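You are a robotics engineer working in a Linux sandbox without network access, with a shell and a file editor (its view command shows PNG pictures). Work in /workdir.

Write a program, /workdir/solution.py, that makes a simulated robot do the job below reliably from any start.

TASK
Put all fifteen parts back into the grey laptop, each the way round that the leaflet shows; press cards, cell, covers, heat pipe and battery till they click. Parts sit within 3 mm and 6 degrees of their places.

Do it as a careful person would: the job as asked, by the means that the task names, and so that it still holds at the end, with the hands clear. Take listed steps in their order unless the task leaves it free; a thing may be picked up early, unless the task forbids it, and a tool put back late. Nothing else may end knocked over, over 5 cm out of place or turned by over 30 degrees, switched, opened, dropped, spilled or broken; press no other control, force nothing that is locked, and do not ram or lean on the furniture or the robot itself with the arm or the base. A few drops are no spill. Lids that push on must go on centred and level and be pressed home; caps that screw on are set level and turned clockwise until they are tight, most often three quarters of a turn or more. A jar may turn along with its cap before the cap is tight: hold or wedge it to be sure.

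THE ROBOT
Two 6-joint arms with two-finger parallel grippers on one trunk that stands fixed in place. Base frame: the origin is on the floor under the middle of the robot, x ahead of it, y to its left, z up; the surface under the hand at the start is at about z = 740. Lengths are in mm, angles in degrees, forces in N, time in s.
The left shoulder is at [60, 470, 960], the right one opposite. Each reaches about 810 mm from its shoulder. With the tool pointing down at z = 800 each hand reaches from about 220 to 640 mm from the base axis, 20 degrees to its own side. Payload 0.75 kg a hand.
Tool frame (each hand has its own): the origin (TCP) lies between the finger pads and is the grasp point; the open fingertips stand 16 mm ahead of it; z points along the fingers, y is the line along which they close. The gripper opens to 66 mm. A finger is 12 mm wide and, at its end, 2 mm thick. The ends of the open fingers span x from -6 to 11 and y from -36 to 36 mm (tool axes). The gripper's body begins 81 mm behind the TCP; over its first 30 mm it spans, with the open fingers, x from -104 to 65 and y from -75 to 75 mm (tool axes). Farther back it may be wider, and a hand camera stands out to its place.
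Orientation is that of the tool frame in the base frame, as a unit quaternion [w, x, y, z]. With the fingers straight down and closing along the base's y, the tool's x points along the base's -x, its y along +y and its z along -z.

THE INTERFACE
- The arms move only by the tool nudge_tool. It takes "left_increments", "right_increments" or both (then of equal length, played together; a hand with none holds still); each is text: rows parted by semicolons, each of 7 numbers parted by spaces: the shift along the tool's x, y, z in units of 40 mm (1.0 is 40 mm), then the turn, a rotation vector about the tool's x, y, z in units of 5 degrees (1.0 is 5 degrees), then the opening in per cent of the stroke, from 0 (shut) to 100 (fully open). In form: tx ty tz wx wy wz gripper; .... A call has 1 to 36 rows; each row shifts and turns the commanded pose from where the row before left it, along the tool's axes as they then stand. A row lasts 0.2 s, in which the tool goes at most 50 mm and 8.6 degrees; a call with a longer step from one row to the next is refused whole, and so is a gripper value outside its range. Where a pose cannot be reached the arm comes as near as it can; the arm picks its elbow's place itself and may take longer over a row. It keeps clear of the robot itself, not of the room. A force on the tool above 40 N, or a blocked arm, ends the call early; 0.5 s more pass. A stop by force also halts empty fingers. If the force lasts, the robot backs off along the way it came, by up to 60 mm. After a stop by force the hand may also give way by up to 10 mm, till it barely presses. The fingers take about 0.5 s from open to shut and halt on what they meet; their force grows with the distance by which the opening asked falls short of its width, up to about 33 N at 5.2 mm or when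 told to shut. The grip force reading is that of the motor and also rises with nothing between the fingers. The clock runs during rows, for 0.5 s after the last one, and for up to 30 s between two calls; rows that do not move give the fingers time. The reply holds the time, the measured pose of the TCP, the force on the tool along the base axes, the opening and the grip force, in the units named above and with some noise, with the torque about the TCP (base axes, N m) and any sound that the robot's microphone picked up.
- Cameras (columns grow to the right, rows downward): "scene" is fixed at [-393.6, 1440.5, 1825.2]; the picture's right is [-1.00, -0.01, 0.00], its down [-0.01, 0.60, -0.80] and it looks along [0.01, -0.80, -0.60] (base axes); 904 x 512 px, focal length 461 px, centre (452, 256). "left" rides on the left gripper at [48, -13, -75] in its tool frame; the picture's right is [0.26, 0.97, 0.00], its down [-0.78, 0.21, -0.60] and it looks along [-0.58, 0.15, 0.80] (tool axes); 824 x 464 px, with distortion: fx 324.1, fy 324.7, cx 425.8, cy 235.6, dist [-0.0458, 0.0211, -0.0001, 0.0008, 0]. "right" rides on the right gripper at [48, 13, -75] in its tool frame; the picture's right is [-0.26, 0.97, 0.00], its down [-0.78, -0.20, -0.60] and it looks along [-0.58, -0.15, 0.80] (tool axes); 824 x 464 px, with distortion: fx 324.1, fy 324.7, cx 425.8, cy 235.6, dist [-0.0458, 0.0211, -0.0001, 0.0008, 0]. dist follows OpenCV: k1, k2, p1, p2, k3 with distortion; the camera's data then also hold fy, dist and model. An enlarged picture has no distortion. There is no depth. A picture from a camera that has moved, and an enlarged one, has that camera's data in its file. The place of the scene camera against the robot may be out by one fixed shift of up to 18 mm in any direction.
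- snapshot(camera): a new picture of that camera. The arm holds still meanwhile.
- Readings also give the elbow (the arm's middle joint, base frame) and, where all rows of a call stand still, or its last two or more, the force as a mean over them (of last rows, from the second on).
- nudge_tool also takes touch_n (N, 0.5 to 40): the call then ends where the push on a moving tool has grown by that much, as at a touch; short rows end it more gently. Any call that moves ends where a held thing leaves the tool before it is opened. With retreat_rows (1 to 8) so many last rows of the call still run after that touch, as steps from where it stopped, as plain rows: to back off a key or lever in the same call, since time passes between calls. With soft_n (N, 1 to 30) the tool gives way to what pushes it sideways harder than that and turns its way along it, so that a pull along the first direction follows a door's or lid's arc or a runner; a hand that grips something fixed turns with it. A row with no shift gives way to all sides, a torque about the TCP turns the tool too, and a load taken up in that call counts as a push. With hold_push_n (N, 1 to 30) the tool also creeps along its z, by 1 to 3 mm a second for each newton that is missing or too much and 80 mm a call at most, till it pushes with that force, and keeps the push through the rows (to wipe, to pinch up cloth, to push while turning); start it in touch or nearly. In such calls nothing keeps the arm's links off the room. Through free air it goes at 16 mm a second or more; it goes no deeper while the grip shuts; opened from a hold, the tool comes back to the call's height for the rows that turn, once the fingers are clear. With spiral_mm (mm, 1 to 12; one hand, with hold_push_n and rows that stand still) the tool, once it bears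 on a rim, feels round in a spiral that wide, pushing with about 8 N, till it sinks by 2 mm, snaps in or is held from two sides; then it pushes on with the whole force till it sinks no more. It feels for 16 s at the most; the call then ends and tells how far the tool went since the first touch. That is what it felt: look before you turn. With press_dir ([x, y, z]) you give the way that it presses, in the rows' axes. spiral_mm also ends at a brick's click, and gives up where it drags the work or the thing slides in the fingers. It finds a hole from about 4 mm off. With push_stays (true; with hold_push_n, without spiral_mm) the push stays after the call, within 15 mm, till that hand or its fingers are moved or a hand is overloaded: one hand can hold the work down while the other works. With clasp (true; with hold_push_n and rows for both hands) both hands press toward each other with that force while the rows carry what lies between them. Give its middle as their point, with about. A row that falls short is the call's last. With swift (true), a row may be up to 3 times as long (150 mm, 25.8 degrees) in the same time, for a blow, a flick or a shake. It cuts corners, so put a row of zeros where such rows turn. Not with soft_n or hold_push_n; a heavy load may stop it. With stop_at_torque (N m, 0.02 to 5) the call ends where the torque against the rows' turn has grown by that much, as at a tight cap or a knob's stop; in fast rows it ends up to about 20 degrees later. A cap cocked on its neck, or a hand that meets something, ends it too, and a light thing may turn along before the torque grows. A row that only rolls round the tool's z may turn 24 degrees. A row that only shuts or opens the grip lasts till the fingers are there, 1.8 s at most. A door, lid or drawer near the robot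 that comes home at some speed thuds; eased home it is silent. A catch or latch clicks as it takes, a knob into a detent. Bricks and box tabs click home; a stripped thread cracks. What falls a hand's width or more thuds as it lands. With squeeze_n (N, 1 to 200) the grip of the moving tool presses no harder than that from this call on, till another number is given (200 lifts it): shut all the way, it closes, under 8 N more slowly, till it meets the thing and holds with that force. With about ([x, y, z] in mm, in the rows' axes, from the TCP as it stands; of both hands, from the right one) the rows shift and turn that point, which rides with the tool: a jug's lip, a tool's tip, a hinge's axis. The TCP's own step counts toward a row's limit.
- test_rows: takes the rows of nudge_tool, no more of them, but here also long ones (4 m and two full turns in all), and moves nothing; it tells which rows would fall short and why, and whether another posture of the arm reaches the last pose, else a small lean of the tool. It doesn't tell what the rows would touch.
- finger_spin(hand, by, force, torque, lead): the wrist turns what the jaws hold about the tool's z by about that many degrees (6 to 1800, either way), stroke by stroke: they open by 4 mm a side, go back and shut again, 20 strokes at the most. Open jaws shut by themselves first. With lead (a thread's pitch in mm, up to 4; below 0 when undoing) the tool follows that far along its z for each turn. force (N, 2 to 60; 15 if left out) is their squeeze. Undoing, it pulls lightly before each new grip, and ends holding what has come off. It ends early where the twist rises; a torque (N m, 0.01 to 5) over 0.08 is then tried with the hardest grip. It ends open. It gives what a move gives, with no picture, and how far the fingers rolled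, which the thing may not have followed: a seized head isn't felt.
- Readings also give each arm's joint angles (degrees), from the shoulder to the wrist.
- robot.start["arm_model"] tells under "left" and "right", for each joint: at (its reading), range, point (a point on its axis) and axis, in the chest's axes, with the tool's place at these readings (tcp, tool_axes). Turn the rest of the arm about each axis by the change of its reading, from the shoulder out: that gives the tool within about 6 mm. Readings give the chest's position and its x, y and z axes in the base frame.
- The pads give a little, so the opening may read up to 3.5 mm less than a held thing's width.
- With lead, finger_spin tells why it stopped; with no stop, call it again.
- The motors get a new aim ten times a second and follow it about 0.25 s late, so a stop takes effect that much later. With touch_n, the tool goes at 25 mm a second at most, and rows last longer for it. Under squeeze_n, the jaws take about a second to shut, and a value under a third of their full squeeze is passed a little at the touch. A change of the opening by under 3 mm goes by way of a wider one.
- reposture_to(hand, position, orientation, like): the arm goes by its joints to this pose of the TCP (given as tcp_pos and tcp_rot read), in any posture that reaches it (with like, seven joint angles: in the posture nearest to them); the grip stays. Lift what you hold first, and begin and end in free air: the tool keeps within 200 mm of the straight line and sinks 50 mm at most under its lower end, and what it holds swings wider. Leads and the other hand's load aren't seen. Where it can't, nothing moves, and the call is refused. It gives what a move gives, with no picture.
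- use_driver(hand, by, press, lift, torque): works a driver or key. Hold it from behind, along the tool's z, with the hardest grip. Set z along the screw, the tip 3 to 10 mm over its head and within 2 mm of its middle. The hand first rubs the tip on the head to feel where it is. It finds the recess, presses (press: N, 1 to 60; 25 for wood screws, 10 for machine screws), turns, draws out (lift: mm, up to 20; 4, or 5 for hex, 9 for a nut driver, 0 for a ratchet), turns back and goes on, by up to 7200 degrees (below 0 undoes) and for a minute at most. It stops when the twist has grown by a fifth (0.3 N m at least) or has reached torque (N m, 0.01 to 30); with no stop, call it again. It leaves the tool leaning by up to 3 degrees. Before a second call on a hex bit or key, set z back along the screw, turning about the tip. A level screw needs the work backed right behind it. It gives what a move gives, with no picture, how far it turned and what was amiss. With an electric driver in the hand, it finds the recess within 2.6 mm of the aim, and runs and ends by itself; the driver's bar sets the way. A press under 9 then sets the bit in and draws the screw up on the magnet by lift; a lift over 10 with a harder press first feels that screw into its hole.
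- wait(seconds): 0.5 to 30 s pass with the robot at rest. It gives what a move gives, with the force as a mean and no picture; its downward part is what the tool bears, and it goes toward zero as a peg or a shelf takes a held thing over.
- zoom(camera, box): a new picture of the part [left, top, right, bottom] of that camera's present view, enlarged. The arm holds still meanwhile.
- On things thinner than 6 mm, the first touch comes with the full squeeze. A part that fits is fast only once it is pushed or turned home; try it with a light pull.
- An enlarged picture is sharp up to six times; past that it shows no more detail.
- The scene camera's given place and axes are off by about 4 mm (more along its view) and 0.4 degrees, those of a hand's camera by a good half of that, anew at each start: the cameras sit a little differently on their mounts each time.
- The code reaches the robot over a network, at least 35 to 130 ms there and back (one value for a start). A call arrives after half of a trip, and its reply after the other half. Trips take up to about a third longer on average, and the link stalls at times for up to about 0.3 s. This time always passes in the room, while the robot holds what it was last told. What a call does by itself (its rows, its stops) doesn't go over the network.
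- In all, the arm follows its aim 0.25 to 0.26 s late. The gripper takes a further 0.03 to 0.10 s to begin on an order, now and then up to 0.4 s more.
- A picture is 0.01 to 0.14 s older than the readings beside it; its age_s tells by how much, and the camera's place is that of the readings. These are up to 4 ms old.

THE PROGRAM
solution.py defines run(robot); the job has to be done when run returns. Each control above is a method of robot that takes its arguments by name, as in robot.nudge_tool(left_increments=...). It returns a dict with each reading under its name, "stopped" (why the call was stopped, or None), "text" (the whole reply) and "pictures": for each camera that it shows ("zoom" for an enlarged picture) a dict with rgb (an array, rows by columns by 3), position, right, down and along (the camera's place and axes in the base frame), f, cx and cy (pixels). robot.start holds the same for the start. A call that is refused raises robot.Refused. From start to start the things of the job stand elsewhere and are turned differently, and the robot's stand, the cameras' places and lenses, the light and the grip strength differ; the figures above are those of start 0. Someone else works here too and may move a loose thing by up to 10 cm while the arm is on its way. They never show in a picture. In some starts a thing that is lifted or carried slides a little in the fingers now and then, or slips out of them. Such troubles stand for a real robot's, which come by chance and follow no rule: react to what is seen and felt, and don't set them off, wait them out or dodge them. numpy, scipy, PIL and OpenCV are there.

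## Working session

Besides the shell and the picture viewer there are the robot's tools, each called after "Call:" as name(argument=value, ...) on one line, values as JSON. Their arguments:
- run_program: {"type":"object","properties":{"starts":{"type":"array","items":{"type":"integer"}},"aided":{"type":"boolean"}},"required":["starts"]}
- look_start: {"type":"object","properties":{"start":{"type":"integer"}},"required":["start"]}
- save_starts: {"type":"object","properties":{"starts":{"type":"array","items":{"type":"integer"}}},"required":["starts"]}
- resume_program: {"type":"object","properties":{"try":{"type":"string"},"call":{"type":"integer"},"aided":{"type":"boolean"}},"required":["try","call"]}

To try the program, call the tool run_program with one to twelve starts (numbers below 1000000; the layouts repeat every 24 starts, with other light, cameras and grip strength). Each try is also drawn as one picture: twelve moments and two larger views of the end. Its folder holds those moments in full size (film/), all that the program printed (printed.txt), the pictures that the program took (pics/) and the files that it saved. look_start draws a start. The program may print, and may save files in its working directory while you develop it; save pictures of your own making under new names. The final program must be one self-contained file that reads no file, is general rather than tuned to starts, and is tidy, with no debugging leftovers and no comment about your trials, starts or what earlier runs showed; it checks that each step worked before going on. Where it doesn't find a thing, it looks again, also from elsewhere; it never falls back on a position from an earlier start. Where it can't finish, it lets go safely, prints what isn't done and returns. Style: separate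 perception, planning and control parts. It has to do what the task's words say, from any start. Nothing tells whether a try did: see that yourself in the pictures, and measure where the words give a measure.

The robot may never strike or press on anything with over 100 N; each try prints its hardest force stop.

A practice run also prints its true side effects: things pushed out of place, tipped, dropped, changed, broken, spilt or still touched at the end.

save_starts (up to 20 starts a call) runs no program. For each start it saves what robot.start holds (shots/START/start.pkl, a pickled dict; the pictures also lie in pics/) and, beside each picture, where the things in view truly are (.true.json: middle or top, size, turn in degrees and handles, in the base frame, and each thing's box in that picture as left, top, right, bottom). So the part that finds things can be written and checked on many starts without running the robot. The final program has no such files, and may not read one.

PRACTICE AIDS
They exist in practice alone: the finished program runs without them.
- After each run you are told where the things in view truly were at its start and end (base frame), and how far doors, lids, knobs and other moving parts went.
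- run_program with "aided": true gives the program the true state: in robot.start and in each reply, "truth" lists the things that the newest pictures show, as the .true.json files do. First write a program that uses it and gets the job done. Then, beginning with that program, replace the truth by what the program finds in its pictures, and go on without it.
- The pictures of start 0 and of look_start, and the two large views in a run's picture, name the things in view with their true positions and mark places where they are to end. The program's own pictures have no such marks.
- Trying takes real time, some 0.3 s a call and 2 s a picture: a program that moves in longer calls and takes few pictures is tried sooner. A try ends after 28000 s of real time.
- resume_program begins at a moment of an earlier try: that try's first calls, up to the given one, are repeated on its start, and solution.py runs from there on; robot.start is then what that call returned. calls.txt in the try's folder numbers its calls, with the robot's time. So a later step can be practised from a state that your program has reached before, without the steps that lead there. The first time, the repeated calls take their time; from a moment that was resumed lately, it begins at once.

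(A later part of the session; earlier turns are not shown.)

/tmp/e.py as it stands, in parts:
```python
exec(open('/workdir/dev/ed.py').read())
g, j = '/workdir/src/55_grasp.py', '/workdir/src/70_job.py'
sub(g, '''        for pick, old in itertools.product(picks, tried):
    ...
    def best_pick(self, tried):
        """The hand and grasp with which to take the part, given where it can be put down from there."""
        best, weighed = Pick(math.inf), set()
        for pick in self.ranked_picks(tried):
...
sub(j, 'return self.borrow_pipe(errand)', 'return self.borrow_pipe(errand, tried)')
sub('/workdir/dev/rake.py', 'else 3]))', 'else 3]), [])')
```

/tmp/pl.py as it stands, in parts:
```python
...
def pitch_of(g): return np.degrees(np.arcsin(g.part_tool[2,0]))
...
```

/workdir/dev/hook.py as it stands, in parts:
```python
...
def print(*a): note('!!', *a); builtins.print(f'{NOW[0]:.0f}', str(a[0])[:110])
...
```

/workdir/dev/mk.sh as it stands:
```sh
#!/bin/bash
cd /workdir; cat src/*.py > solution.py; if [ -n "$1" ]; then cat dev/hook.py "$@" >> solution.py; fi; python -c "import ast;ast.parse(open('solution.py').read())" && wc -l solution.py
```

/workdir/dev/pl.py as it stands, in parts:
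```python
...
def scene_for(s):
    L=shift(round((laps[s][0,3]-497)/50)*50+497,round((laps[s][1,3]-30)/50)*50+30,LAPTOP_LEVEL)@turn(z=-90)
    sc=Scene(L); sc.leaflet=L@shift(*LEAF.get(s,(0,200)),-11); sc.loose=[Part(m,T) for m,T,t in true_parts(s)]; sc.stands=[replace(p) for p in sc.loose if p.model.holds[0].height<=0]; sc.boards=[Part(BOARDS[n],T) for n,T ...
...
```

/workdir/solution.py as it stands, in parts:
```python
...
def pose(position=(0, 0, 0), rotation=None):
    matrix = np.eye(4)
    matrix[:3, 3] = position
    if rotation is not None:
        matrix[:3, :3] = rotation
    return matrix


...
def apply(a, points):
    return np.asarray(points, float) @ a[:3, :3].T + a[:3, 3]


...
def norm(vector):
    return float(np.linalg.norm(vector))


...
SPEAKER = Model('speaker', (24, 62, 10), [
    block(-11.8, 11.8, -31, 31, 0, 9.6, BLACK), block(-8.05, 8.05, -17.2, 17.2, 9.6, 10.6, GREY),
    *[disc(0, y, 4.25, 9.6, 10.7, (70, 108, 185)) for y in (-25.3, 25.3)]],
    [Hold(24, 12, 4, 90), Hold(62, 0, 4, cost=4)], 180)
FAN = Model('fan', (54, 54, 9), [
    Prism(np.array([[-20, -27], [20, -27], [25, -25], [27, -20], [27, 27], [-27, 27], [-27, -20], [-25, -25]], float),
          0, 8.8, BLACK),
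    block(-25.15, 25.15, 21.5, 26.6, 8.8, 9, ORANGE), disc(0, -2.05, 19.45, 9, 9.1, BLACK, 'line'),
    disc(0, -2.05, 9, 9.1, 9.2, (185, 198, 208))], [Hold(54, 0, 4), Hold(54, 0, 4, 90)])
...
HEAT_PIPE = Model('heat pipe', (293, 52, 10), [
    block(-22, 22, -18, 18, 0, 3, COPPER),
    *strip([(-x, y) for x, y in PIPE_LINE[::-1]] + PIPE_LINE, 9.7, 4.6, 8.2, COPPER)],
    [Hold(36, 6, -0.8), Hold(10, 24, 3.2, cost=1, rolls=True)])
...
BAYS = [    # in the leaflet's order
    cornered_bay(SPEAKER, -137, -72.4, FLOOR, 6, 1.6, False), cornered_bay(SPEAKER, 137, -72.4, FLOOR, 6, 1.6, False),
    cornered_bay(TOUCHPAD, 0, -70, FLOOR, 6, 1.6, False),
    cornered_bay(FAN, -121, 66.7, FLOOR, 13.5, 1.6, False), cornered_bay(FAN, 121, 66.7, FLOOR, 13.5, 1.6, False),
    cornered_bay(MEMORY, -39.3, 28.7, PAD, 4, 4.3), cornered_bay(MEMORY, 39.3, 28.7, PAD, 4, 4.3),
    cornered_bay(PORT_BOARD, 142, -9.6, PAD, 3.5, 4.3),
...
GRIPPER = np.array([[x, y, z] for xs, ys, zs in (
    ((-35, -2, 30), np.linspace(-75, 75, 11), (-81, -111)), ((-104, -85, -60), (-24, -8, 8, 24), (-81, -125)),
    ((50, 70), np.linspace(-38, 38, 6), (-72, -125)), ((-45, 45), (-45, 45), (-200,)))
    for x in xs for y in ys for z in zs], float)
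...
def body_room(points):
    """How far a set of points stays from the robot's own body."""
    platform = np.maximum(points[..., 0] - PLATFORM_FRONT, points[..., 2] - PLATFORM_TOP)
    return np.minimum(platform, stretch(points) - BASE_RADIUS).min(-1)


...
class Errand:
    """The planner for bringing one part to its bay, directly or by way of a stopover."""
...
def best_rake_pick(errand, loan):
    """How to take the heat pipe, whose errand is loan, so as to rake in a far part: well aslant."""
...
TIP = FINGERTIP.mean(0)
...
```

```bash
cd /workdir; sed -i "s#'/workdir/src#'src#g; s#'/workdir/dev/rake#'dev/rake#" /tmp/e.py; python /tmp/e.py; dev/mk.sh; python dev/lint.py | grep -v "unused local"; awk 'length>120' solution.py; sed -n '/def ranked_picks/,/def badly_placed/p;/^def best_rake_pick/,/^def best_haul/p' solution.py; export OMP_NUM_THREADS=1; cat > /tmp/t.py <<'EOF'
exec(open('/workdir/dev/pl.py').read().split("if __name__")[0])
for s, far in ((18, (782, -184)), (12, (800, 330)), (23, (800, -300)), (5, (820, 303))):
    sc = scene_for(s)
    p = min((p for p in sc.loose if p.model is (SPEAKER if s == 5 else FAN)), key=lambda p: norm(p.pose[:2, 3] - far)); p.pose[:3, 3] = *far, 740
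    E = Errand(sc, p, BAYS[0 if s == 5 else 4 if far[1] < 0 else 3]); pipe = next(q for q in sc.loose if q.model is HEAT_PIPE); L = Errand(sc, pipe, E.bay); tried = []
    print(s, E.best_pick([]).cost)
    for k in range(3):
        t = time.time(); k = best_rake_pick(E, L, tried); tried.append(k)
        print('  ', k.side, round(k.cost, 1), k.grasp.hold.width, pitch_of(k.part_tool).round(), apply(k.part_tool, TIP).round(), body_room(apply(L.start @ k.part_tool, GRIPPER)).round(), round(time.time() - t))
EOF
python /tmp/t.py
```

```text
2169 solution.py
unused {'BLUE', 'run'}
unknown attrs set()
long lines []
    def ranked_picks(self, tried):
        """All ways to take the part, cheapest first; those that are like the ones already tried cost more."""
        picks = [pick for side in SHOULDER for hold in self.model.holds for spin in spins_for(self.model, hold)
                 for pick in self.picks(side, hold, spin)]
        for pick, old in itertools.product(picks, tried):
            if pick.side == old.side and pick.grasp.hold is old.grasp.hold:
                pick.cost += 1.5 * math.exp(-norm(pick.part_tool[:3, 3] - old.part_tool[:3, 3]) / 8)
        return sorted(picks, key=lambda pick: pick.cost)

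    def best_pick(self, tried):
        """The hand and grasp with which to take the part, given where it can be put down from there."""
        best, weighed = Pick(math.inf), set()
        for pick in self.ranked_picks(tried):
            if pick.cost < best.cost and (pick.side, pick.grasp) not in weighed:
                weighed.add((pick.side, pick.grasp))
                put = self.best_put(pick.side, pick.grasp.part_tool(), pick.grasp.hold.width, best.cost - pick.cost)
                pick.cost += put.cost
                best = cheapest([best, pick])
        return best

    def badly_placed(self, pick, bearable):
def best_rake_pick(errand, loan, tried):
    """How to take the heat pipe, whose errand is loan, so as to rake in a far part: well aslant."""
    side = min(SHOULDER, key=lambda side: norm(errand.start[:3, 3] - SHOULDER[side]))
    picks = [pick for pick in loan.ranked_picks(tried) if pick.side == side and pick.grasp.lean[2, 0] > 0.3][:60]
    for pick in picks:
        pick.cost += best_rake(errand, side, inv(pick.grasp.part_tool())).cost
    return cheapest([Pick(math.inf)] + picks)


def best_haul(scene):
18 inf
   right 5.0 36 35.0 [2. 0. 2.] 3.0 2
   right 5.5 10 27.0 [21.  0.  5.] 3.0 2
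   right 5.8 36 38.0 [-7.  0.  2.] 4.0 2
12 inf
   left 1.1 36 32.0 [1. 0. 2.] 65.0 2
   left 1.6 36 35.0 [2. 0. 2.] 62.0 2
   left 2.0 10 32.0 [4. 0. 6.] 64.0 2
23 inf
   right 1.0 36 32.0 [2. 0. 2.] 111.0 1
   right 1.5 36 32.0 [-10.   0.   2.] 110.0 1
   right 1.9 10 32.0 [-4.  0.  6.] 110.0 1
5 inf
   left 2.4 36 32.0 [-2.  0.  2.] 98.0 1
   left 3.0 36 35.0 [7. 0. 2.] 98.0 1
   left 3.3 10 32.0 [4. 0. 6.] 98.0 2
```

```bash
cd /workdir; dev/mk.sh; grep -c "development only" solution.py; cp -r src src_032; cp solution.py dev/solution_032.py
```

```text
2169 solution.py
0
```

Call:
run_program(starts=[143,144,145,146,147,148,149,150,151,152,153,154])

```text
start 143: the program ran to its end; ended at 762 s after 566 calls; force stops 0; side effects: none; picture: runs/032_start143/film.png
truly, at the start (base frame, mm): laptop touchpad middle [469.0, 406.0, 754.0], turned -89.0 degrees; laptop speaker middle [764.0, 440.0, 745.0], turned -12.0 degrees; laptop speaker middle [350.0, -206.0, 750.0], turned 94.0 degrees; cooling fan middle [431.0, 281.0, 749.0], turned -93.0 degrees; cooling fan middle [753.0, -311.0, 744.0], turned -29.0 degrees; green memory module middle [459.0, -224.0, 754.0], turned -86.0 degrees; green memory module middle [462.0, -327.0, 754.0], turned -90.0 degrees; black drive card middle [549.0, 410.0, 754.0], turned -87.0 degrees; white wireless card middle [618.0, 272.0, 754.0], turned -89.0 degrees; clock cell middle [617.0, 337.0, 754.0], turned -89.0 degrees; red port board middle [617.0, -271.0, 756.0], turned -85.0 degrees; copper heat pipe middle [366.0, 33.0, 754.0], turned -89.0 degrees; blue heat spreader middle [550.0, 297.0, 754.0], turned -91.0 degrees; perforated shield middle [363.0, -354.0, 749.0], turned -42.0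 degrees; slim battery middle [336.0, 394.0, 749.0], turned -85.0 degrees; pipe rest middle [372.0, 33.0, 747.0], turned -89.0 degrees
truly, at the end (base frame, mm): laptop touchpad middle [449.0, 55.0, 751.0], turned -90.0 degrees; laptop speaker middle [448.0, 191.0, 754.0], turned -90.0 degrees; laptop speaker middle [447.0, -81.0, 754.0], turned -90.0 degrees; cooling fan middle [586.0, 175.0, 753.0], turned -90.0 degrees; cooling fan middle [585.0, -65.0, 753.0], turned -90.0 degrees; black drive card middle [504.0, 159.0, 755.0], turned -91.0 degrees; white wireless card middle [504.0, 9.0, 755.0], turned -90.0 degrees; clock cell middle [504.0, 69.0, 755.0], turned -100.0 degrees; red port board middle [509.0, -86.0, 758.0], turned -90.0 degrees; copper heat pipe middle [604.0, 55.0, 755.0], turned -90.0 degrees; blue heat spreader middle [504.0, 163.0, 760.0], turned -90.0 degrees; perforated shield middle [548.0, 55.0, 755.0], turned 90.0 degrees; slim battery middle [450.0, 56.0, 759.0], turned -90.0 degrees; wide parts board middle [505.0, 351.0, 746.0], turned -89.0 degrees; narrow parts board middle [493.0, -275.0, 746.0], turned -88.0 degrees; folded blue t-shirt middle [525.0, 843.0, 769.0], turned -89.0 degrees
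all fifteen parts are fitted

start 144: the program ran to its end; ended at 649 s after 490 calls; force stops 0; side effects: none; picture: runs/032_start144/film.png
truly, at the start (base frame, mm): laptop touchpad middle [382.0, 434.0, 754.0], turned -91.0 degrees; laptop speaker middle [297.0, 396.0, 750.0], turned 62.0 degrees; laptop speaker middle [657.0, -291.0, 745.0], turned -160.0 degrees; cooling fan middle [700.0, 305.0, 744.0], turned 60.0 degrees; cooling fan middle [536.0, -216.0, 749.0], turned -114.0 degrees; green memory module middle [373.0, -244.0, 754.0], turned -85.0 degrees; green memory module middle [378.0, -347.0, 754.0], turned -89.0 degrees; black drive card middle [462.0, 435.0, 754.0], turned -89.0 degrees; white wireless card middle [527.0, 296.0, 754.0], turned -91.0 degrees; clock cell middle [528.0, 361.0, 754.0], turned -91.0 degrees; red port board middle [533.0, -288.0, 756.0], turned -84.0 degrees; copper heat pipe middle [266.0, -1.0, 754.0], turned -86.0 degrees; blue heat spreader middle [460.0, 322.0, 754.0], turned -93.0 degrees; perforated shield middle [268.0, -264.0, 749.0], turned 80.0 degrees; slim battery middle [306.0, 293.0, 749.0], turned 164.0 degrees; wide parts board middle [416.0, 378.0, 746.0], turned -91.0 degrees
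truly, at the end (base frame, mm): laptop touchpad middle [376.0, 30.0, 751.0], turned -90.0 degrees; laptop speaker middle [373.0, 166.0, 754.0], turned 90.0 degrees; laptop speaker middle [374.0, -106.0, 754.0], turned -90.0 degrees; cooling fan middle [511.0, 151.0, 753.0], turned -90.0 degrees; cooling fan middle [512.0, -90.0, 753.0], turned -90.0 degrees; black drive card middle [429.0, 134.0, 755.0], turned -90.0 degrees; white wireless card middle [430.0, -16.0, 755.0], turned -90.0 degrees; clock cell middle [430.0, 44.0, 755.0], turned 78.0 degrees; red port board middle [436.0, -111.0, 758.0], turned -89.0 degrees; copper heat pipe middle [530.0, 30.0, 755.0], turned -90.0 degrees; blue heat spreader middle [429.0, 138.0, 760.0], turned -90.0 degrees; perforated shield middle [474.0, 30.0, 755.0], turned -90.0 degrees; slim battery middle [376.0, 30.0, 759.0], turned -90.0 degrees; wide parts board middle [416.0, 378.0, 746.0], turned -91.0 degrees; narrow parts board middle [408.0, -294.0, 746.0], turned -87.0 degrees; touchpad bracket middle [365.0, -830.0, 756.0], turned -92.0 degrees
all fifteen parts are fitted

start 145: the program ran to its end; ended at 732 s after 520 calls; force stops 0; side effects: none; picture: runs/032_start145/film.png
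truly, at the start (base frame, mm): laptop touchpad middle [415.0, 360.0, 754.0], turned -90.0 degrees; laptop speaker middle [490.0, 493.0, 745.0], turned 114.0 degrees; laptop speaker middle [507.0, -519.0, 745.0], turned -114.0 degrees; cooling fan middle [698.0, 292.0, 744.0], turned -64.0 degrees; cooling fan middle [606.0, -256.0, 749.0], turned 176.0 degrees; green memory module middle [426.0, -272.0, 754.0], turned -89.0 degrees; green memory module middle [424.0, -376.0, 754.0], turned -93.0 degrees; black drive card middle [495.0, 363.0, 754.0], turned -88.0 degrees; white wireless card middle [562.0, 225.0, 754.0], turned -90.0 degrees; clock cell middle [562.0, 290.0, 754.0], turned -90.0 degrees; red port board middle [582.0, -328.0, 756.0], turned -88.0 degrees; copper heat pipe middle [311.0, -5.0, 754.0], turned -91.0 degrees; blue heat spreader middle [495.0, 250.0, 754.0], turned -92.0 degrees; perforated shield middle [299.0, -367.0, 749.0], turned 72.0 degrees; slim battery middle [343.0, 212.0, 749.0], turned -9.0 degrees; pipe rest middle [317.0, -5.0, 747.0], turned -91.0 degrees
truly, at the end (base frame, mm): laptop touchpad middle [425.0, -20.0, 751.0], turned -90.0 degrees; laptop speaker middle [423.0, 117.0, 754.0], turned -90.0 degrees; laptop speaker middle [423.0, -156.0, 754.0], turned -90.0 degrees; cooling fan middle [561.0, 100.0, 753.0], turned -90.0 degrees; cooling fan middle [561.0, -140.0, 753.0], turned -90.0 degrees; black drive card middle [479.0, 84.0, 755.0], turned -90.0 degrees; white wireless card middle [479.0, -66.0, 755.0], turned -92.0 degrees; clock cell middle [479.0, -6.0, 755.0], turned -100.0 degrees; red port board middle [485.0, -161.0, 758.0], turned -90.0 degrees; copper heat pipe middle [579.0, -20.0, 755.0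], turned -90.0 degrees; blue heat spreader middle [479.0, 88.0, 760.0], turned -90.0 degrees; perforated shield middle [523.0, -20.0, 755.0], turned -90.0 degrees; slim battery middle [425.0, -20.0, 759.0], turned -90.0 degrees; folded blue t-shirt middle [475.0, 793.0, 769.0], turned -89.0 degrees; narrow parts board middle [457.0, -325.0, 746.0], turned -91.0 degrees; folded grey t-shirt middle [471.0, 783.0, 749.0], turned -91.0 degrees
all fifteen parts are fitted

start 146: the program ran to its end; ended at 812 s after 556 calls; force stops 0; side effects: none; picture: runs/032_start146/film.png
truly, at the start (base frame, mm): laptop touchpad middle [457.0, 340.0, 754.0], turned -91.0 degrees; laptop speaker middle [702.0, 227.0, 745.0], turned -92.0 degrees; laptop speaker middle [511.0, -511.0, 748.0], turned -98.0 degrees; cooling fan middle [432.0, 239.0, 749.0], turned -166.0 degrees; cooling fan middle [672.0, -315.0, 749.0], turned -47.0 degrees; green memory module middle [477.0, -342.0, 754.0], turned -86.0 degrees; green memory module middle [480.0, -446.0, 754.0], turned -90.0 degrees; black drive card middle [537.0, 341.0, 754.0], turned -89.0 degrees; white wireless card middle [600.0, 202.0, 754.0], turned -91.0 degrees; clock cell middle [602.0, 267.0, 754.0], turned -91.0 degrees; red port board middle [635.0, -390.0, 756.0], turned -85.0 degrees; copper heat pipe middle [357.0, -25.0, 754.0], turned -98.0 degrees; blue heat spreader middle [534.0, 228.0, 754.0], turned -93.0 degrees; perforated shield middle [387.0, -489.0, 749.0], turned -114.0 degrees; slim battery middle [339.0, 302.0, 749.0], turned 77.0 degrees; pipe rest middle [363.0, -25.0, 747.0], turned -98.0 degrees
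truly, at the end (base frame, mm): laptop touchpad middle [445.0, -55.0, 751.0], turned -91.0 degrees; laptop speaker middle [444.0, 81.0, 754.0], turned -91.0 degrees; laptop speaker middle [441.0, -191.0, 754.0], turned -91.0 degrees; cooling fan middle [582.0, 64.0, 753.0], turned -90.0 degrees; cooling fan middle [579.0, -177.0, 753.0], turned -91.0 degrees; black drive card middle [500.0, 48.0, 755.0], turned -91.0 degrees; white wireless card middle [499.0, -102.0, 755.0], turned -90.0 degrees; clock cell middle [499.0, -42.0, 755.0], turned -103.0 degrees; red port board middle [504.0, -197.0, 758.0], turned -90.0 degrees; copper heat pipe middle [599.0, -57.0, 755.0], turned -91.0 degrees; blue heat spreader middle [500.0, 52.0, 760.0], turned -91.0 degrees; perforated shield middle [543.0, -56.0, 755.0], turned -91.0 degrees; slim battery middle [445.0, -55.0, 759.0], turned -90.0 degrees; narrow parts board middle [510.0, -393.0, 746.0], turned -88.0 degrees; folded blue t-shirt middle [525.0, 743.0, 769.0], turned -89.0 degrees; folded grey t-shirt middle [521.0, 733.0, 749.0], turned -91.0 degrees
all fifteen parts are fitted

start 147: the program ran to its end; ended at 685 s after 502 calls; force stops 0; side effects: none; picture: runs/032_start147/film.png
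truly, at the start (base frame, mm): laptop touchpad middle [415.0, 360.0, 754.0], turned -90.0 degrees; laptop speaker middle [497.0, 478.0, 745.0], turned 63.0 degrees; laptop speaker middle [672.0, -364.0, 745.0], turned 13.0 degrees; cooling fan middle [675.0, 238.0, 744.0], turned -108.0 degrees; cooling fan middle [640.0, -267.0, 747.0], turned 75.0 degrees; green memory module middle [417.0, -263.0, 754.0], turned -88.0 degrees; green memory module middle [417.0, -367.0, 754.0], turned -92.0 degrees; black drive card middle [495.0, 363.0, 754.0], turned -88.0 degrees; white wireless card middle [562.0, 225.0, 754.0], turned -90.0 degrees; clock cell middle [562.0, 290.0, 754.0], turned -90.0 degrees; red port board middle [574.0, -315.0, 756.0], turned -87.0 degrees; copper heat pipe middle [309.0, -13.0, 754.0], turned -98.0 degrees; blue heat spreader middle [495.0, 250.0, 754.0], turned -92.0 degrees; perforated shield middle [344.0, -315.0, 749.0], turned -89.0 degrees; slim battery middle [296.0, 347.0, 749.0], turned -103.0 degrees; wide parts board middle [450.0, 305.0, 746.0], turned -90.0 degrees
truly, at the end (base frame, mm): laptop touchpad middle [425.0, -20.0, 751.0], turned -90.0 degrees; laptop speaker middle [423.0, 116.0, 754.0], turned 90.0 degrees; laptop speaker middle [423.0, -156.0, 754.0], turned 90.0 degrees; cooling fan middle [561.0, 100.0, 753.0], turned -90.0 degrees; cooling fan middle [561.0, -140.0, 753.0], turned -90.0 degrees; black drive card middle [479.0, 84.0, 755.0], turned -90.0 degrees; white wireless card middle [479.0, -66.0, 755.0], turned -89.0 degrees; clock cell middle [479.0, -6.0, 755.0], turned -106.0 degrees; red port board middle [485.0, -161.0, 758.0], turned -90.0 degrees; copper heat pipe middle [579.0, -20.0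, 755.0], turned -91.0 degrees; blue heat spreader middle [479.0, 88.0, 760.0], turned -90.0 degrees; perforated shield middle [523.0, -20.0, 755.0], turned 90.0 degrees; slim battery middle [425.0, -20.0, 759.0], turned -90.0 degrees; folded blue t-shirt middle [475.0, 793.0, 769.0], turned -89.0 degrees; narrow parts board middle [449.0, -315.0, 746.0], turned -90.0 degrees; folded grey t-shirt middle [471.0, 783.0, 749.0], turned -91.0 degrees
all fifteen parts are fitted

start 148: the program ran to its end; ended at 912 s after 643 calls; force stops 0; side effects: none; picture: runs/032_start148/film.png
truly, at the start (base frame, mm): laptop touchpad middle [495.0, 434.0, 754.0], turned -88.0 degrees; laptop speaker middle [745.0, 446.0, 745.0], turned 139.0 degrees; laptop speaker middle [650.0, -430.0, 750.0], turned 73.0 degrees; cooling fan middle [511.0, 285.0, 749.0], turned -25.0 degrees; cooling fan middle [638.0, -326.0, 749.0], turned -176.0 degrees; green memory module middle [577.0, -279.0, 754.0], turned -84.0 degrees; green memory module middle [585.0, -383.0, 754.0], turned -88.0 degrees; black drive card middle [575.0, 440.0, 754.0], turned -86.0 degrees; white wireless card middle [647.0, 305.0, 754.0], turned -88.0 degrees; clock cell middle [645.0, 370.0, 754.0], turned -88.0 degrees; red port board middle [737.0, -319.0, 756.0], turned -83.0 degrees; copper heat pipe middle [407.0, 33.0, 754.0], turned -96.0 degrees; blue heat spreader middle [579.0, 327.0, 754.0], turned -90.0 degrees; perforated shield middle [468.0, -413.0, 749.0], turned 64.0 degrees; slim battery middle [412.0, 375.0, 749.0], turned -88.0 degrees; pipe rest middle [412.0, 32.0, 747.0], turned -96.0 degrees
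truly, at the end (base frame, mm): laptop touchpad middle [501.0, 54.0, 751.0], turned -90.0 degrees; laptop speaker middle [500.0, 190.0, 754.0], turned 90.0 degrees; laptop speaker middle [498.0, -83.0, 754.0], turned 90.0 degrees; cooling fan middle [638.0, 173.0, 753.0], turned -91.0 degrees; cooling fan middle [636.0, -67.0, 753.0], turned -90.0 degrees; black drive card middle [556.0, 157.0, 755.0], turned -90.0 degrees; white wireless card middle [554.0, 7.0, 755.0], turned -90.0 degrees; clock cell middle [555.0, 67.0, 755.0], turned -116.0 degrees; red port board middle [560.0, -88.0, 758.0], turned -91.0 degrees; copper heat pipe middle [655.0, 52.0, 755.0], turned -90.0 degrees; blue heat spreader middle [556.0, 161.0, 760.0], turned -90.0 degrees; perforated shield middle [599.0, 53.0, 755.0], turned 89.0 degrees; slim battery middle [501.0, 54.0, 759.0], turned -91.0 degrees; wide parts board middle [532.0, 380.0, 746.0], turned -88.0 degrees; touchpad bracket middle [515.0, -830.0, 756.0], turned -92.0 degrees; narrow parts board middle [613.0, -329.0, 746.0], turned -86.0 degrees
drawing the laptop nearer: stopped in row 5 (left hand): the held thing left the tool; the commanded pose is now the measured one
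port board: the fingers missed the port board
port board: the fingers missed the port board
port board: the fingers missed the port board
all fifteen parts are fitted

start 149: the program ran to its end; ended at 776 s after 537 calls; force stops 0; side effects: none; picture: runs/032_start149/film.png
truly, at the start (base frame, mm): laptop touchpad middle [473.0, 364.0, 754.0], turned -90.0 degrees; laptop speaker middle [754.0, 303.0, 745.0], turned -106.0 degrees; laptop speaker middle [558.0, -441.0, 750.0], turned -28.0 degrees; cooling fan middle [472.0, 244.0, 749.0], turned -86.0 degrees; cooling fan middle [584.0, -355.0, 749.0], turned 19.0 degrees; green memory module middle [505.0, -281.0, 754.0], turned -92.0 degrees; green memory module middle [498.0, -385.0, 754.0], turned -96.0 degrees; black drive card middle [553.0, 367.0, 754.0], turned -88.0 degrees; white wireless card middle [619.0, 229.0, 754.0], turned -90.0 degrees; clock cell middle [620.0, 294.0, 754.0], turned -90.0 degrees; red port board middle [658.0, -345.0, 756.0], turned -91.0 degrees; copper heat pipe middle [354.0, 29.0, 754.0], turned -90.0 degrees; blue heat spreader middle [553.0, 254.0, 754.0], turned -92.0 degrees; perforated shield middle [418.0, -362.0, 749.0], turned -101.0 degrees; slim battery middle [378.0, 365.0, 749.0], turned -95.0 degrees; pipe rest middle [360.0, 29.0, 747.0], turned -90.0 degrees
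truly, at the end (base frame, mm): laptop touchpad middle [449.0, -45.0, 751.0], turned -89.0 degrees; laptop speaker middle [446.0, 91.0, 754.0], turned -89.0 degrees; laptop speaker middle [449.0, -181.0, 754.0], turned -90.0 degrees; cooling fan middle [584.0, 76.0, 753.0], turned -90.0 degrees; cooling fan middle [586.0, -164.0, 753.0], turned -90.0 degrees; black drive card middle [502.0, 59.0, 755.0], turned -90.0 degrees; white wireless card middle [504.0, -91.0, 755.0], turned -89.0 degrees; clock cell middle [503.0, -31.0, 755.0], turned -130.0 degrees; red port board middle [511.0, -186.0, 758.0], turned -89.0 degrees; copper heat pipe middle [603.0, -44.0, 755.0], turned -90.0 degrees; blue heat spreader middle [502.0, 63.0, 760.0], turned -90.0 degrees; perforated shield middle [547.0, -44.0, 755.0], turned 90.0 degrees; slim battery middle [449.0, -45.0, 759.0], turned -90.0 degrees; folded blue t-shirt middle [525.0, 793.0, 769.0], turned -89.0 degrees; wide parts board middle [508.0, 309.0, 746.0], turned -90.0 degrees; narrow parts board middle [533.0, -335.0, 746.0], turned -94.0 degrees
all fifteen parts are fitted

start 150: the program ran to its end; ended at 712 s after 547 calls; force stops 0; side effects: none; picture: runs/032_start150/film.png
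truly, at the start (base frame, mm): laptop touchpad middle [362.0, 455.0, 754.0], turned -90.0 degrees; laptop speaker middle [628.0, 299.0, 745.0], turned -130.0 degrees; laptop speaker middle [588.0, -140.0, 745.0], turned -41.0 degrees; cooling fan middle [379.0, 299.0, 749.0], turned 101.0 degrees; cooling fan middle [483.0, -179.0, 749.0], turned 105.0 degrees; green memory module middle [344.0, -230.0, 754.0], turned -86.0 degrees; green memory module middle [348.0, -334.0, 754.0], turned -90.0 degrees; black drive card middle [442.0, 457.0, 754.0], turned -88.0 degrees; white wireless card middle [508.0, 319.0, 754.0], turned -90.0 degrees; clock cell middle [509.0, 384.0, 754.0], turned -90.0 degrees; red port board middle [503.0, -275.0, 756.0], turned -85.0 degrees; copper heat pipe middle [263.0, 45.0, 754.0], turned -91.0 degrees; blue heat spreader middle [441.0, 344.0, 754.0], turned -92.0 degrees; perforated shield middle [369.0, -429.0, 747.0], turned -16.0 degrees; slim battery middle [255.0, 354.0, 749.0], turned 96.0 degrees; touchpad bracket middle [365.0, -780.0, 756.0], turned -92.0 degrees
truly, at the end (base frame, mm): laptop touchpad middle [377.0, 79.0, 751.0], turned -90.0 degrees; laptop speaker middle [376.0, 215.0, 754.0], turned 90.0 degrees; laptop speaker middle [374.0, -56.0, 754.0], turned -90.0 degrees; cooling fan middle [513.0, 199.0, 753.0], turned -90.0 degrees; cooling fan middle [512.0, -42.0, 753.0], turned -90.0 degrees; black drive card middle [432.0, 183.0, 755.0], turned -90.0 degrees; white wireless card middle [431.0, 33.0, 755.0], turned -90.0 degrees; clock cell middle [431.0, 93.0, 755.0], turned -33.0 degrees; red port board middle [437.0, -62.0, 758.0], turned -89.0 degrees; copper heat pipe middle [531.0, 78.0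, 755.0], turned -91.0 degrees; blue heat spreader middle [432.0, 187.0, 760.0], turned -90.0 degrees; perforated shield middle [475.0, 79.0, 755.0], turned -90.0 degrees; slim battery middle [377.0, 79.0, 759.0], turned -90.0 degrees; wide parts board middle [397.0, 400.0, 746.0], turned -90.0 degrees; touchpad bracket middle [365.0, -780.0, 756.0], turned -92.0 degrees; green touchpad middle [455.0, -780.0, 754.0], turned -87.0 degrees
the fan seems to have shifted
all fifteen parts are fitted

start 151: the program ran to its end; ended at 769 s after 541 calls; force stops 0; side effects: none; picture: runs/032_start151/film.png
truly, at the start (base frame, mm): laptop touchpad middle [404.0, 529.0, 754.0], turned -95.0 degrees; laptop speaker middle [613.0, 540.0, 749.0], turned 107.0 degrees; laptop speaker middle [473.0, -200.0, 750.0], turned -176.0 degrees; cooling fan middle [596.0, 355.0, 748.0], turned -130.0 degrees; cooling fan middle [415.0, -342.0, 744.0], turned 75.0 degrees; green memory module middle [368.0, -133.0, 754.0], turned -88.0 degrees; green memory module middle [368.0, -237.0, 754.0], turned -92.0 degrees; black drive card middle [484.0, 525.0, 754.0], turned -93.0 degrees; white wireless card middle [538.0, 381.0, 754.0], turned -95.0 degrees; clock cell middle [544.0, 446.0, 754.0], turned -95.0 degrees; red port board middle [525.0, -185.0, 756.0], turned -87.0 degrees; copper heat pipe middle [267.0, 139.0, 754.0], turned -97.0 degrees; blue heat spreader middle [474.0, 412.0, 754.0], turned -97.0 degrees; perforated shield middle [273.0, -155.0, 749.0], turned -64.0 degrees; slim battery middle [314.0, 482.0, 749.0], turned -95.0 degrees; pipe rest middle [273.0, 138.0, 747.0], turned -97.0 degrees
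truly, at the end (base frame, mm): laptop touchpad middle [375.0, 130.0, 751.0], turned -90.0 degrees; laptop speaker middle [372.0, 266.0, 754.0], turned -90.0 degrees; laptop speaker middle [373.0, -6.0, 754.0], turned 90.0 degrees; cooling fan middle [511.0, 250.0, 753.0], turned -90.0 degrees; cooling fan middle [510.0, 10.0, 753.0], turned -90.0 degrees; black drive card middle [429.0, 234.0, 755.0], turned -90.0 degrees; white wireless card middle [429.0, 84.0, 755.0], turned -90.0 degrees; clock cell middle [429.0, 144.0, 755.0], turned 72.0 degrees; red port board middle [435.0, -11.0, 758.0], turned -91.0 degrees; copper heat pipe middle [529.0, 130.0, 755.0], turned -89.0 degrees; blue heat spreader middle [429.0, 238.0, 760.0], turned 90.0 degrees; perforated shield middle [473.0, 130.0, 755.0], turned -90.0 degrees; slim battery middle [375.0, 130.0, 759.0], turned -90.0 degrees; wide parts board middle [434.0, 471.0, 746.0], turned -95.0 degrees; touchpad bracket middle [365.0, -730.0, 756.0], turned -92.0 degrees; green touchpad middle [455.0, -730.0, 754.0], turned -87.0 degrees
all fifteen parts are fitted

start 152: the program ran to its end; ended at 728 s after 554 calls; force stops 0; side effects: none; picture: runs/032_start152/film.png
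truly, at the start (base frame, mm): laptop touchpad middle [436.0, 409.0, 754.0], turned -88.0 degrees; laptop speaker middle [686.0, 184.0, 745.0], turned -88.0 degrees; laptop speaker middle [401.0, -493.0, 745.0], turned -73.0 degrees; cooling fan middle [311.0, 217.0, 748.0], turned 106.0 degrees; cooling fan middle [476.0, -248.0, 749.0], turned 88.0 degrees; green memory module middle [417.0, -287.0, 754.0], turned -89.0 degrees; green memory module middle [415.0, -391.0, 754.0], turned -93.0 degrees; black drive card middle [515.0, 416.0, 754.0], turned -86.0 degrees; white wireless card middle [588.0, 280.0, 754.0], turned -88.0 degrees; clock cell middle [585.0, 345.0, 754.0], turned -88.0 degrees; red port board middle [573.0, -341.0, 756.0], turned -88.0 degrees; copper heat pipe middle [312.0, -64.0, 754.0], turned -84.0 degrees; blue heat spreader middle [520.0, 303.0, 754.0], turned -90.0 degrees; perforated shield middle [307.0, -311.0, 749.0], turned -114.0 degrees; slim battery middle [330.0, 429.0, 749.0], turned 79.0 degrees; wide parts board middle [473.0, 356.0, 746.0], turned -88.0 degrees
truly, at the end (base frame, mm): laptop touchpad middle [425.0, -20.0, 751.0], turned -90.0 degrees; laptop speaker middle [423.0, 116.0, 754.0], turned -90.0 degrees; laptop speaker middle [422.0, -156.0, 754.0], turned -90.0 degrees; cooling fan middle [561.0, 100.0, 753.0], turned -90.0 degrees; cooling fan middle [561.0, -140.0, 753.0], turned -90.0 degrees; black drive card middle [479.0, 84.0, 755.0], turned -90.0 degrees; white wireless card middle [479.0, -66.0, 755.0], turned -91.0 degrees; clock cell middle [479.0, -6.0, 755.0], turned -91.0 degrees; red port board middle [485.0, -161.0, 758.0], turned -90.0 degrees; copper heat pipe middle [579.0,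 -20.0, 755.0], turned -90.0 degrees; blue heat spreader middle [479.0, 88.0, 760.0], turned -90.0 degrees; perforated shield middle [523.0, -20.0, 755.0], turned 90.0 degrees; slim battery middle [425.0, -20.0, 759.0], turned -90.0 degrees; wide parts board middle [473.0, 356.0, 746.0], turned -88.0 degrees; narrow parts board middle [448.0, -339.0, 746.0], turned -91.0 degrees; folded blue t-shirt middle [475.0, 793.0, 769.0], turned -89.0 degrees
all fifteen parts are fitted

start 153: the program ran to its end; ended at 698 s after 493 calls; force stops 0; side effects: none; picture: runs/032_start153/film.png
truly, at the start (base frame, mm): laptop touchpad middle [396.0, 358.0, 754.0], turned -91.0 degrees; laptop speaker middle [656.0, 218.0, 745.0], turned -112.0 degrees; laptop speaker middle [673.0, -429.0, 748.0], turned -113.0 degrees; cooling fan middle [539.0, 362.0, 749.0], turned 143.0 degrees; cooling fan middle [521.0, -419.0, 749.0], turned -73.0 degrees; green memory module middle [470.0, -303.0, 754.0], turned -96.0 degrees; green memory module middle [455.0, -406.0, 754.0], turned -100.0 degrees; black drive card middle [476.0, 360.0, 754.0], turned -89.0 degrees; white wireless card middle [541.0, 221.0, 754.0], turned -91.0 degrees; clock cell middle [542.0, 286.0, 754.0], turned -91.0 degrees; red port board middle [617.0, -377.0, 756.0], turned -95.0 degrees; copper heat pipe middle [302.0, 0.0, 754.0], turned -85.0 degrees; blue heat spreader middle [474.0, 247.0, 754.0], turned -93.0 degrees; perforated shield middle [330.0, -422.0, 747.0], turned -77.0 degrees; slim battery middle [310.0, 304.0, 749.0], turned -91.0 degrees; wide parts board middle [430.0, 302.0, 746.0], turned -91.0 degrees
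truly, at the end (base frame, mm): laptop touchpad middle [425.0, -19.0, 751.0], turned -90.0 degrees; laptop speaker middle [423.0, 117.0, 754.0], turned -90.0 degrees; laptop speaker middle [423.0, -156.0, 754.0], turned 90.0 degrees; cooling fan middle [561.0, 100.0, 753.0], turned -90.0 degrees; cooling fan middle [561.0, -140.0, 753.0], turned -90.0 degrees; black drive card middle [479.0, 84.0, 755.0], turned -90.0 degrees; white wireless card middle [479.0, -66.0, 755.0], turned -90.0 degrees; clock cell middle [479.0, -6.0, 755.0], turned -102.0 degrees; red port board middle [485.0, -161.0, 758.0], turned -90.0 degrees; copper heat pipe middle [579.0, -20.0, 755.0], turned -90.0 degrees; blue heat spreader middle [479.0, 88.0, 760.0], turned -90.0 degrees; perforated shield middle [523.0, -20.0, 755.0], turned -90.0 degrees; slim battery middle [425.0, -20.0, 759.0], turned -90.0 degrees; narrow parts board middle [494.0, -359.0, 746.0], turned -98.0 degrees; folded blue t-shirt middle [475.0, 793.0, 769.0], turned -89.0 degrees; folded grey t-shirt middle [471.0, 783.0, 749.0], turned -91.0 degrees
all fifteen parts are fitted

start 154: the program ran to its end; ended at 758 s after 551 calls; force stops 0; side effects: none; picture: runs/032_start154/film.png
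truly, at the start (base frame, mm): laptop touchpad middle [425.0, 457.0, 754.0], turned -90.0 degrees; laptop speaker middle [737.0, 385.0, 745.0], turned 15.0 degrees; laptop speaker middle [579.0, -448.0, 745.0], turned 78.0 degrees; cooling fan middle [439.0, 315.0, 749.0], turned -162.0 degrees; cooling fan middle [275.0, -172.0, 749.0], turned -119.0 degrees; green memory module middle [408.0, -325.0, 754.0], turned -91.0 degrees; black drive card middle [505.0, 460.0, 754.0], turned -88.0 degrees; white wireless card middle [573.0, 323.0, 754.0], turned -90.0 degrees; clock cell middle [572.0, 387.0, 754.0], turned -90.0 degrees; red port board middle [564.0, -269.0, 756.0], turned -86.0 degrees; copper heat pipe middle [309.0, 52.0, 754.0], turned -85.0 degrees; blue heat spreader middle [505.0, 347.0, 754.0], turned -92.0 degrees; perforated shield middle [314.0, -325.0, 749.0], turned -72.0 degrees; slim battery middle [339.0, 478.0, 749.0], turned -97.0 degrees; pipe rest middle [315.0, 52.0, 747.0], turned -85.0 degrees; wide parts board middle [460.0, 402.0, 746.0], turned -90.0 degrees
truly, at the end (base frame, mm): laptop touchpad middle [425.0, 30.0, 751.0], turned -90.0 degrees; laptop speaker middle [423.0, 166.0, 754.0], turned -90.0 degrees; laptop speaker middle [424.0, -106.0, 754.0], turned 90.0 degrees; cooling fan middle [561.0, 150.0, 753.0], turned -90.0 degrees; cooling fan middle [562.0, -90.0, 753.0], turned -90.0 degrees; black drive card middle [479.0, 134.0, 755.0], turned -90.0 degrees; white wireless card middle [479.0, -16.0, 755.0], turned -90.0 degrees; clock cell middle [479.0, 44.0, 755.0], turned 83.0 degrees; red port board middle [485.0, -111.0, 758.0], turned -90.0 degrees; copper heat pipe middle [579.0, 30.0, 755.0], turned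 -90.0 degrees; blue heat spreader middle [479.0, 138.0, 760.0], turned -90.0 degrees; perforated shield middle [523.0, 30.0, 755.0], turned 90.0 degrees; slim battery middle [425.0, 30.0, 759.0], turned -90.0 degrees; wide parts board middle [460.0, 402.0, 746.0], turned -90.0 degrees; touchpad bracket middle [415.0, -830.0, 756.0], turned -92.0 degrees; narrow parts board middle [439.0, -272.0, 746.0], turned -89.0 degrees
all fifteen parts are fitted
```

```bash
cd /workdir; ls runs/032_start143 | head; ls runs/032_start143/film | head -20; cat dev/hidden.py; sed -n '/^BAYS/,/^]/p' src/10_models.py | cut -c1-130 | head -40
```

```text
calls.txt
film
film.png
pics
printed.txt
solution.py
00_0s.png
01_23s.png
02_56s.png
03_107s.png
04_141s.png
05_177s.png
06_246s.png
07_314s.png
08_389s.png
09_482s.png
10_629s.png
11_762s.png
"""usage: hidden.py RUN start:shieldX,shieldY ...  -> /tmp/a.png: top-down crops of the last picture that shows both memory modules"""
import sys, glob, json, cv2, numpy as np
run = sys.argv[1]; tiles = []
def ortho(f, cx, cy, hx, hy, z, s):
    c = json.load(open(f)); im = cv2.imread(f[:-4] + 'png')
    ys, xs = np.meshgrid(cy - np.arange(-hy, hy, 1 / s), cx - np.arange(-hx, hx, 1 / s))
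    P = np.dstack([xs, ys, np.full(xs.shape, z)]) - c['position']
    d = np.maximum(P @ c['along'], 1); u = c['f'] * (P @ c['right']) / d + c['cx']; v = c['f'] * (P @ c['down']) / d + c['cy']
    return cv2.remap(im, u.astype('f4'), v.astype('f4'), cv2.INTER_LINEAR)
for a in sys.argv[2:]:
    s, xy = a.split(':'); x, y = map(float, xy.split(','))
    fs = sorted(glob.glob(f'/workdir/runs/{run}_start{s}/pics/*zoom.json'), key=lambda f: int(f.split('/')[-1].split('_')[0]))
    scored = []
    for f in fs[::-1]:
        o = ortho(f, x, y, 30, 90, 756, 0.5).astype(float)
        g = (o[..., 1] > 1.25 * o[..., 2] + 4) & (o[..., 1] > 1.1 * o[..., 0])
        scored.append((min(g[:, :45].mean(), g[:, 45:].mean()), f))
    scored = scored[:int(len(scored) * 0.6)]; top = max(v for v, _ in scored); best = next(f for v, f in scored if v > 0.75 * top)
    t = ortho(best, x, y, 42, 105, 756, 2) if best else np.zeros((168, 420, 3), 'u1')
    cv2.putText(t, f"{s} #{best.split('/')[-1].split('_')[0] if best else '-'}/{fs[-1].split('/')[-1].split('_')[0]}", (3, 15), 0, 0.5, (0, 255, 255), 2); tiles.append(t)
while len(tiles) % 3: tiles.append(0 * tiles[0])
cv2.imwrite('/tmp/a.png', np.vstack([np.hstack(tiles[k:k + 3]) for k in range(0, len(tiles), 3)]))
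BAYS = [    # in the leaflet's order
    cornered_bay(SPEAKER, -137, -72.4, FLOOR, 6, 1.6, False), cornered_bay(SPEAKER, 137, -72.4, FLOOR, 6, 1.6, False),
    cornered_bay(TOUCHPAD, 0, -70, FLOOR, 6, 1.6, False),
    cornered_bay(FAN, -121, 66.7, FLOOR, 13.5, 1.6, False), cornered_bay(FAN, 121, 66.7, FLOOR, 13.5, 1.6, False),
    cornered_bay(MEMORY, -39.3, 28.7, PAD, 4, 4.3), cornered_bay(MEMORY, 39.3, 28.7, PAD, 4, 4.3),
    cornered_bay(PORT_BOARD, 142, -9.6, PAD, 3.5, 4.3),
    cornered_bay(WIRELESS, 46.35, -15.7, PAD, 3.5, 4.3),
    Bay(CELL, shift(-14.1, -15.6, PAD), corner_guides(-14.1, -15.6, 8.5, 6, 1, 4.3)),
    cornered_bay(DRIVE, -104.7, -15.7, PAD, 3.5, 4.3),
    cornered_bay(SHIELD, 0, 28.7, 0, 6, 4),
    Bay(SPREADER, shift(-108.7, -15.7, 6.7), corner_guides(-108.7, -15.7, 25, 12, 2, 9)),
    Bay(HEAT_PIPE, shift(0, 77, PAD), corner_guides(0, 77, 22, 18, 6, 4.5)),
    cornered_bay(BATTERY, 0, -70, 2.6, 9, 6.3)]

STROKE = 66.0
# One finger as two convex pieces, in the tool's frame with the gripper shut.
FINGER_BLADE = np.array([[9.1, 0, 15.1], [9.1, 1.55, 15.3], [-0.9, 0, 15.1], [-0.9, 1.4, 15.3], [20.9, 4.9, -40.7],
                         [20.6, 23, -38.7], [-29.8, 7.4, -75], [-29, 24, -75], [20, 24, -75], [20, 8, -75]])
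FINGER_ROOT = np.array([[x, y, z] for y in (6, 22.5) for x, z in
                        ((21, -41), (26.6, -45), (32.6, -51), (35, -59), (32.6, -67), (27.6, -77), (8, -77))])


def finger_pieces(gap, pieces=(FINGER_BLADE, FINGER_ROOT)):
    return [(piece + [0, gap / 2, 0]) * [1, side, 1] for piece in pieces for side in (-1, 1)]
```

```bash
cd /workdir; export OMP_NUM_THREADS=1; cat > dev/judge.py <<'EOF'
"judge.py: lines 'start x,y ...' (touchpad, spk L, spk R, fan L, fan R, drive, wifi, cell, port, pipe, spreader, shield, battery) -> worst miss after a rigid fit"
import sys, numpy as np
REF = np.array([(375,30),(373,166),(373,-106),(511,150),(511,-90),(429,134),(429,-16),(429,44),(435,-111),(529,30),(429,138),(473,30),(375,30)], float)
for line in sys.stdin:
    s, *p = line.split(); P = np.array([q.split(',') for q in p], float)
    a, b = (REF - REF.mean(0)) @ [1, 1j], (P - P.mean(0)) @ [1, 1j]; r = (b * a.conj()).sum(); r /= abs(r)
    e = abs(b - a * r); print(s, f'worst {e.max():.1f} mm (part {e.argmax()}), turned {np.degrees(np.angle(r)):.1f}')
EOF
python dev/judge.py <<'EOF'
143 449,55 448,191 447,-81 586,175 585,-65 504,159 504,9 504,69 509,-86 604,55 504,163 548,55 450,56
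144 376,30 373,166 374,-106 511,151 512,-90 429,134 430,-16 430,44 436,-111 530,30 429,138 474,30 376,30
145 425,-20 423,117 423,-156 561,100 561,-140 479,84 479,-66 479,-6 485,-161 579,-20 479,88 523,-20 425,-20
146 445,-55 444,81 441,-191 582,64 579,-177 500,48 499,-102 499,-42 504,-197 599,-57 500,52 543,-56 445,-55
147 425,-20 423,116 423,-156 561,100 561,-140 479,84 479,-66 479,-6 485,-161 579,-20 479,88 523,-20 425,-20
148 501,54 500,190 498,-83 638,173 636,-67 556,157 554,7 555,67 560,-88 655,52 556,161 599,53 501,54
149 449,-45 446,91 449,-181 584,76 586,-164 502,59 504,-91 503,-31 511,-186 603,-44 502,63 547,-44 449,-45
150 377,79 376,215 374,-56 513,199 512,-42 432,183 431,33 431,93 437,-62 531,78 432,187 475,79 377,79
151 375,130 372,266 373,-6 511,250 510,10 429,234 429,84 429,144 435,-11 529,130 429,238 473,130 375,130
152 425,-20 423,116 422,-156 561,100 561,-140 479,84 479,-66 479,-6 485,-161 579,-20 479,88 523,-20 425,-20
153 425,-19 423,117 423,-156 561,100 561,-140 479,84 479,-66 479,-6 485,-161 579,-20 479,88 523,-20 425,-20
154 425,30 423,166 424,-106 561,150 562,-90 479,134 479,-16 479,44 485,-111 579,30 479,138 523,30 425,30
EOF
python dev/hidden.py 032 143:548,55 144:474,30 145:523,-20 146:543,-56 147:523,-20 148:599,53 149:547,-44 150:475,79 151:473,130 152:523,-20 153:523,-20 154:523,30
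```

```text
143 worst 0.8 mm (part 12), turned -0.2
144 worst 0.7 mm (part 3), turned 0.2
145 worst 0.9 mm (part 1), turned -0.0
146 worst 0.7 mm (part 4), turned -0.6
147 worst 0.0 mm (part 8), turned -0.0
148 worst 0.7 mm (part 2), turned -0.5
149 worst 0.6 mm (part 2), turned 0.6
150 worst 0.9 mm (part 3), turned -0.3
151 worst 0.9 mm (part 4), turned 0.0
152 worst 0.8 mm (part 2), turned -0.1
153 worst 0.8 mm (part 1), turned -0.0
154 worst 0.6 mm (part 4), turned 0.1
```

View /tmp/a.png

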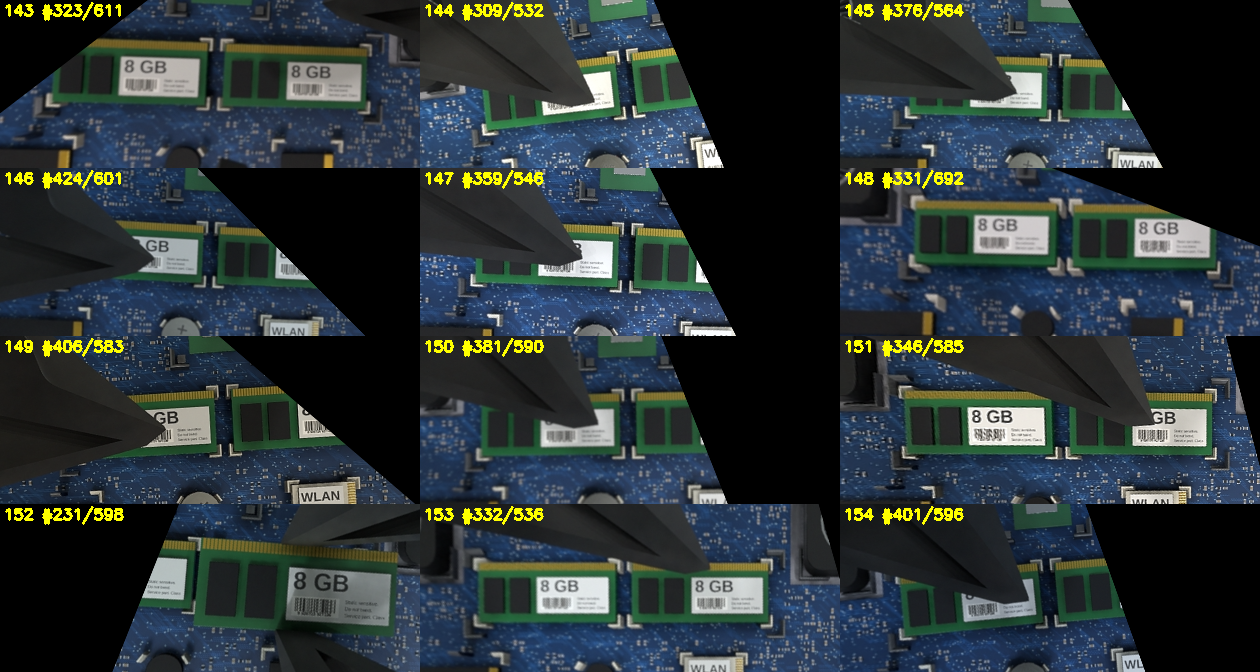

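```bash
cd /workdir; export OMP_NUM_THREADS=1; cat dev/at.py | head -20; python dev/at.py 032_start152 523 -20 756 90 300 440 8; cp /tmp/a.png /tmp/b.png; python dev/at.py 032_start148 737 -319 756 45 280 420 16
```

```text
"""usage: at.py RUN_startN x y z half_mm [first last] -> /tmp/a.png: crops round a place in all pictures that show it"""
import sys, glob, json, cv2, numpy as np
run = sys.argv[1]; P0 = np.array(sys.argv[2:5], float); half = float(sys.argv[5]); lo, hi = map(int, sys.argv[6:8]) if len(sys.argv) > 6 else (0, 9999)
most = int(sys.argv[8]) if len(sys.argv) > 8 else 24; size = 210 if most > 12 else 315
tiles = []
for f in sorted(glob.glob(f'/workdir/runs/{run}/pics/*zoom.json'), key=lambda f: int(f.split('/')[-1].split('_')[0])):
    n = int(f.split('/')[-1].split('_')[0]); c = json.load(open(f)); P = P0 - c['position']; d = P @ c['along']
    if not lo <= n <= hi or d < 30: continue
    u = c['f'] * (P @ c['right']) / d + c['cx']; v = c['f'] * (P @ c['down']) / d + c['cy']
    if not (10 < u < 814 and 10 < v < 454): continue
    im = cv2.imread(f[:-4] + 'png'); r = half * c['f'] / d; s = size / 2 / r
    t = cv2.warpAffine(im, np.array([[s, 0, size / 2 - s * u], [0, s, size / 2 - s * v]]), (size, size), flags=cv2.INTER_CUBIC)
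    if t[size // 4:-size // 4, size // 4:-size // 4].std() < 14: continue
    t = (255 * (t / 255) ** 0.7).astype('u1'); cv2.putText(t, f'{n} d{d:.0f}', (3, 15), 0, 0.5, (0, 255, 255), 2); tiles.append((n, t))
print([n for n, _ in tiles])
tiles = [tiles[k][1] for k in np.unique(np.linspace(0, len(tiles) - 1, most).round().astype(int))]; cols = 1260 // size
while len(tiles) % cols: tiles.append(0 * tiles[0])
cv2.imwrite('/tmp/a.png', np.vstack([np.hstack(tiles[k:k + cols]) for k in range(0, len(tiles), cols)]))
[306, 308, 312, 316, 324, 339, 341, 351, 354, 362, 427, 429, 439]
[319, 321, 324, 328]
```

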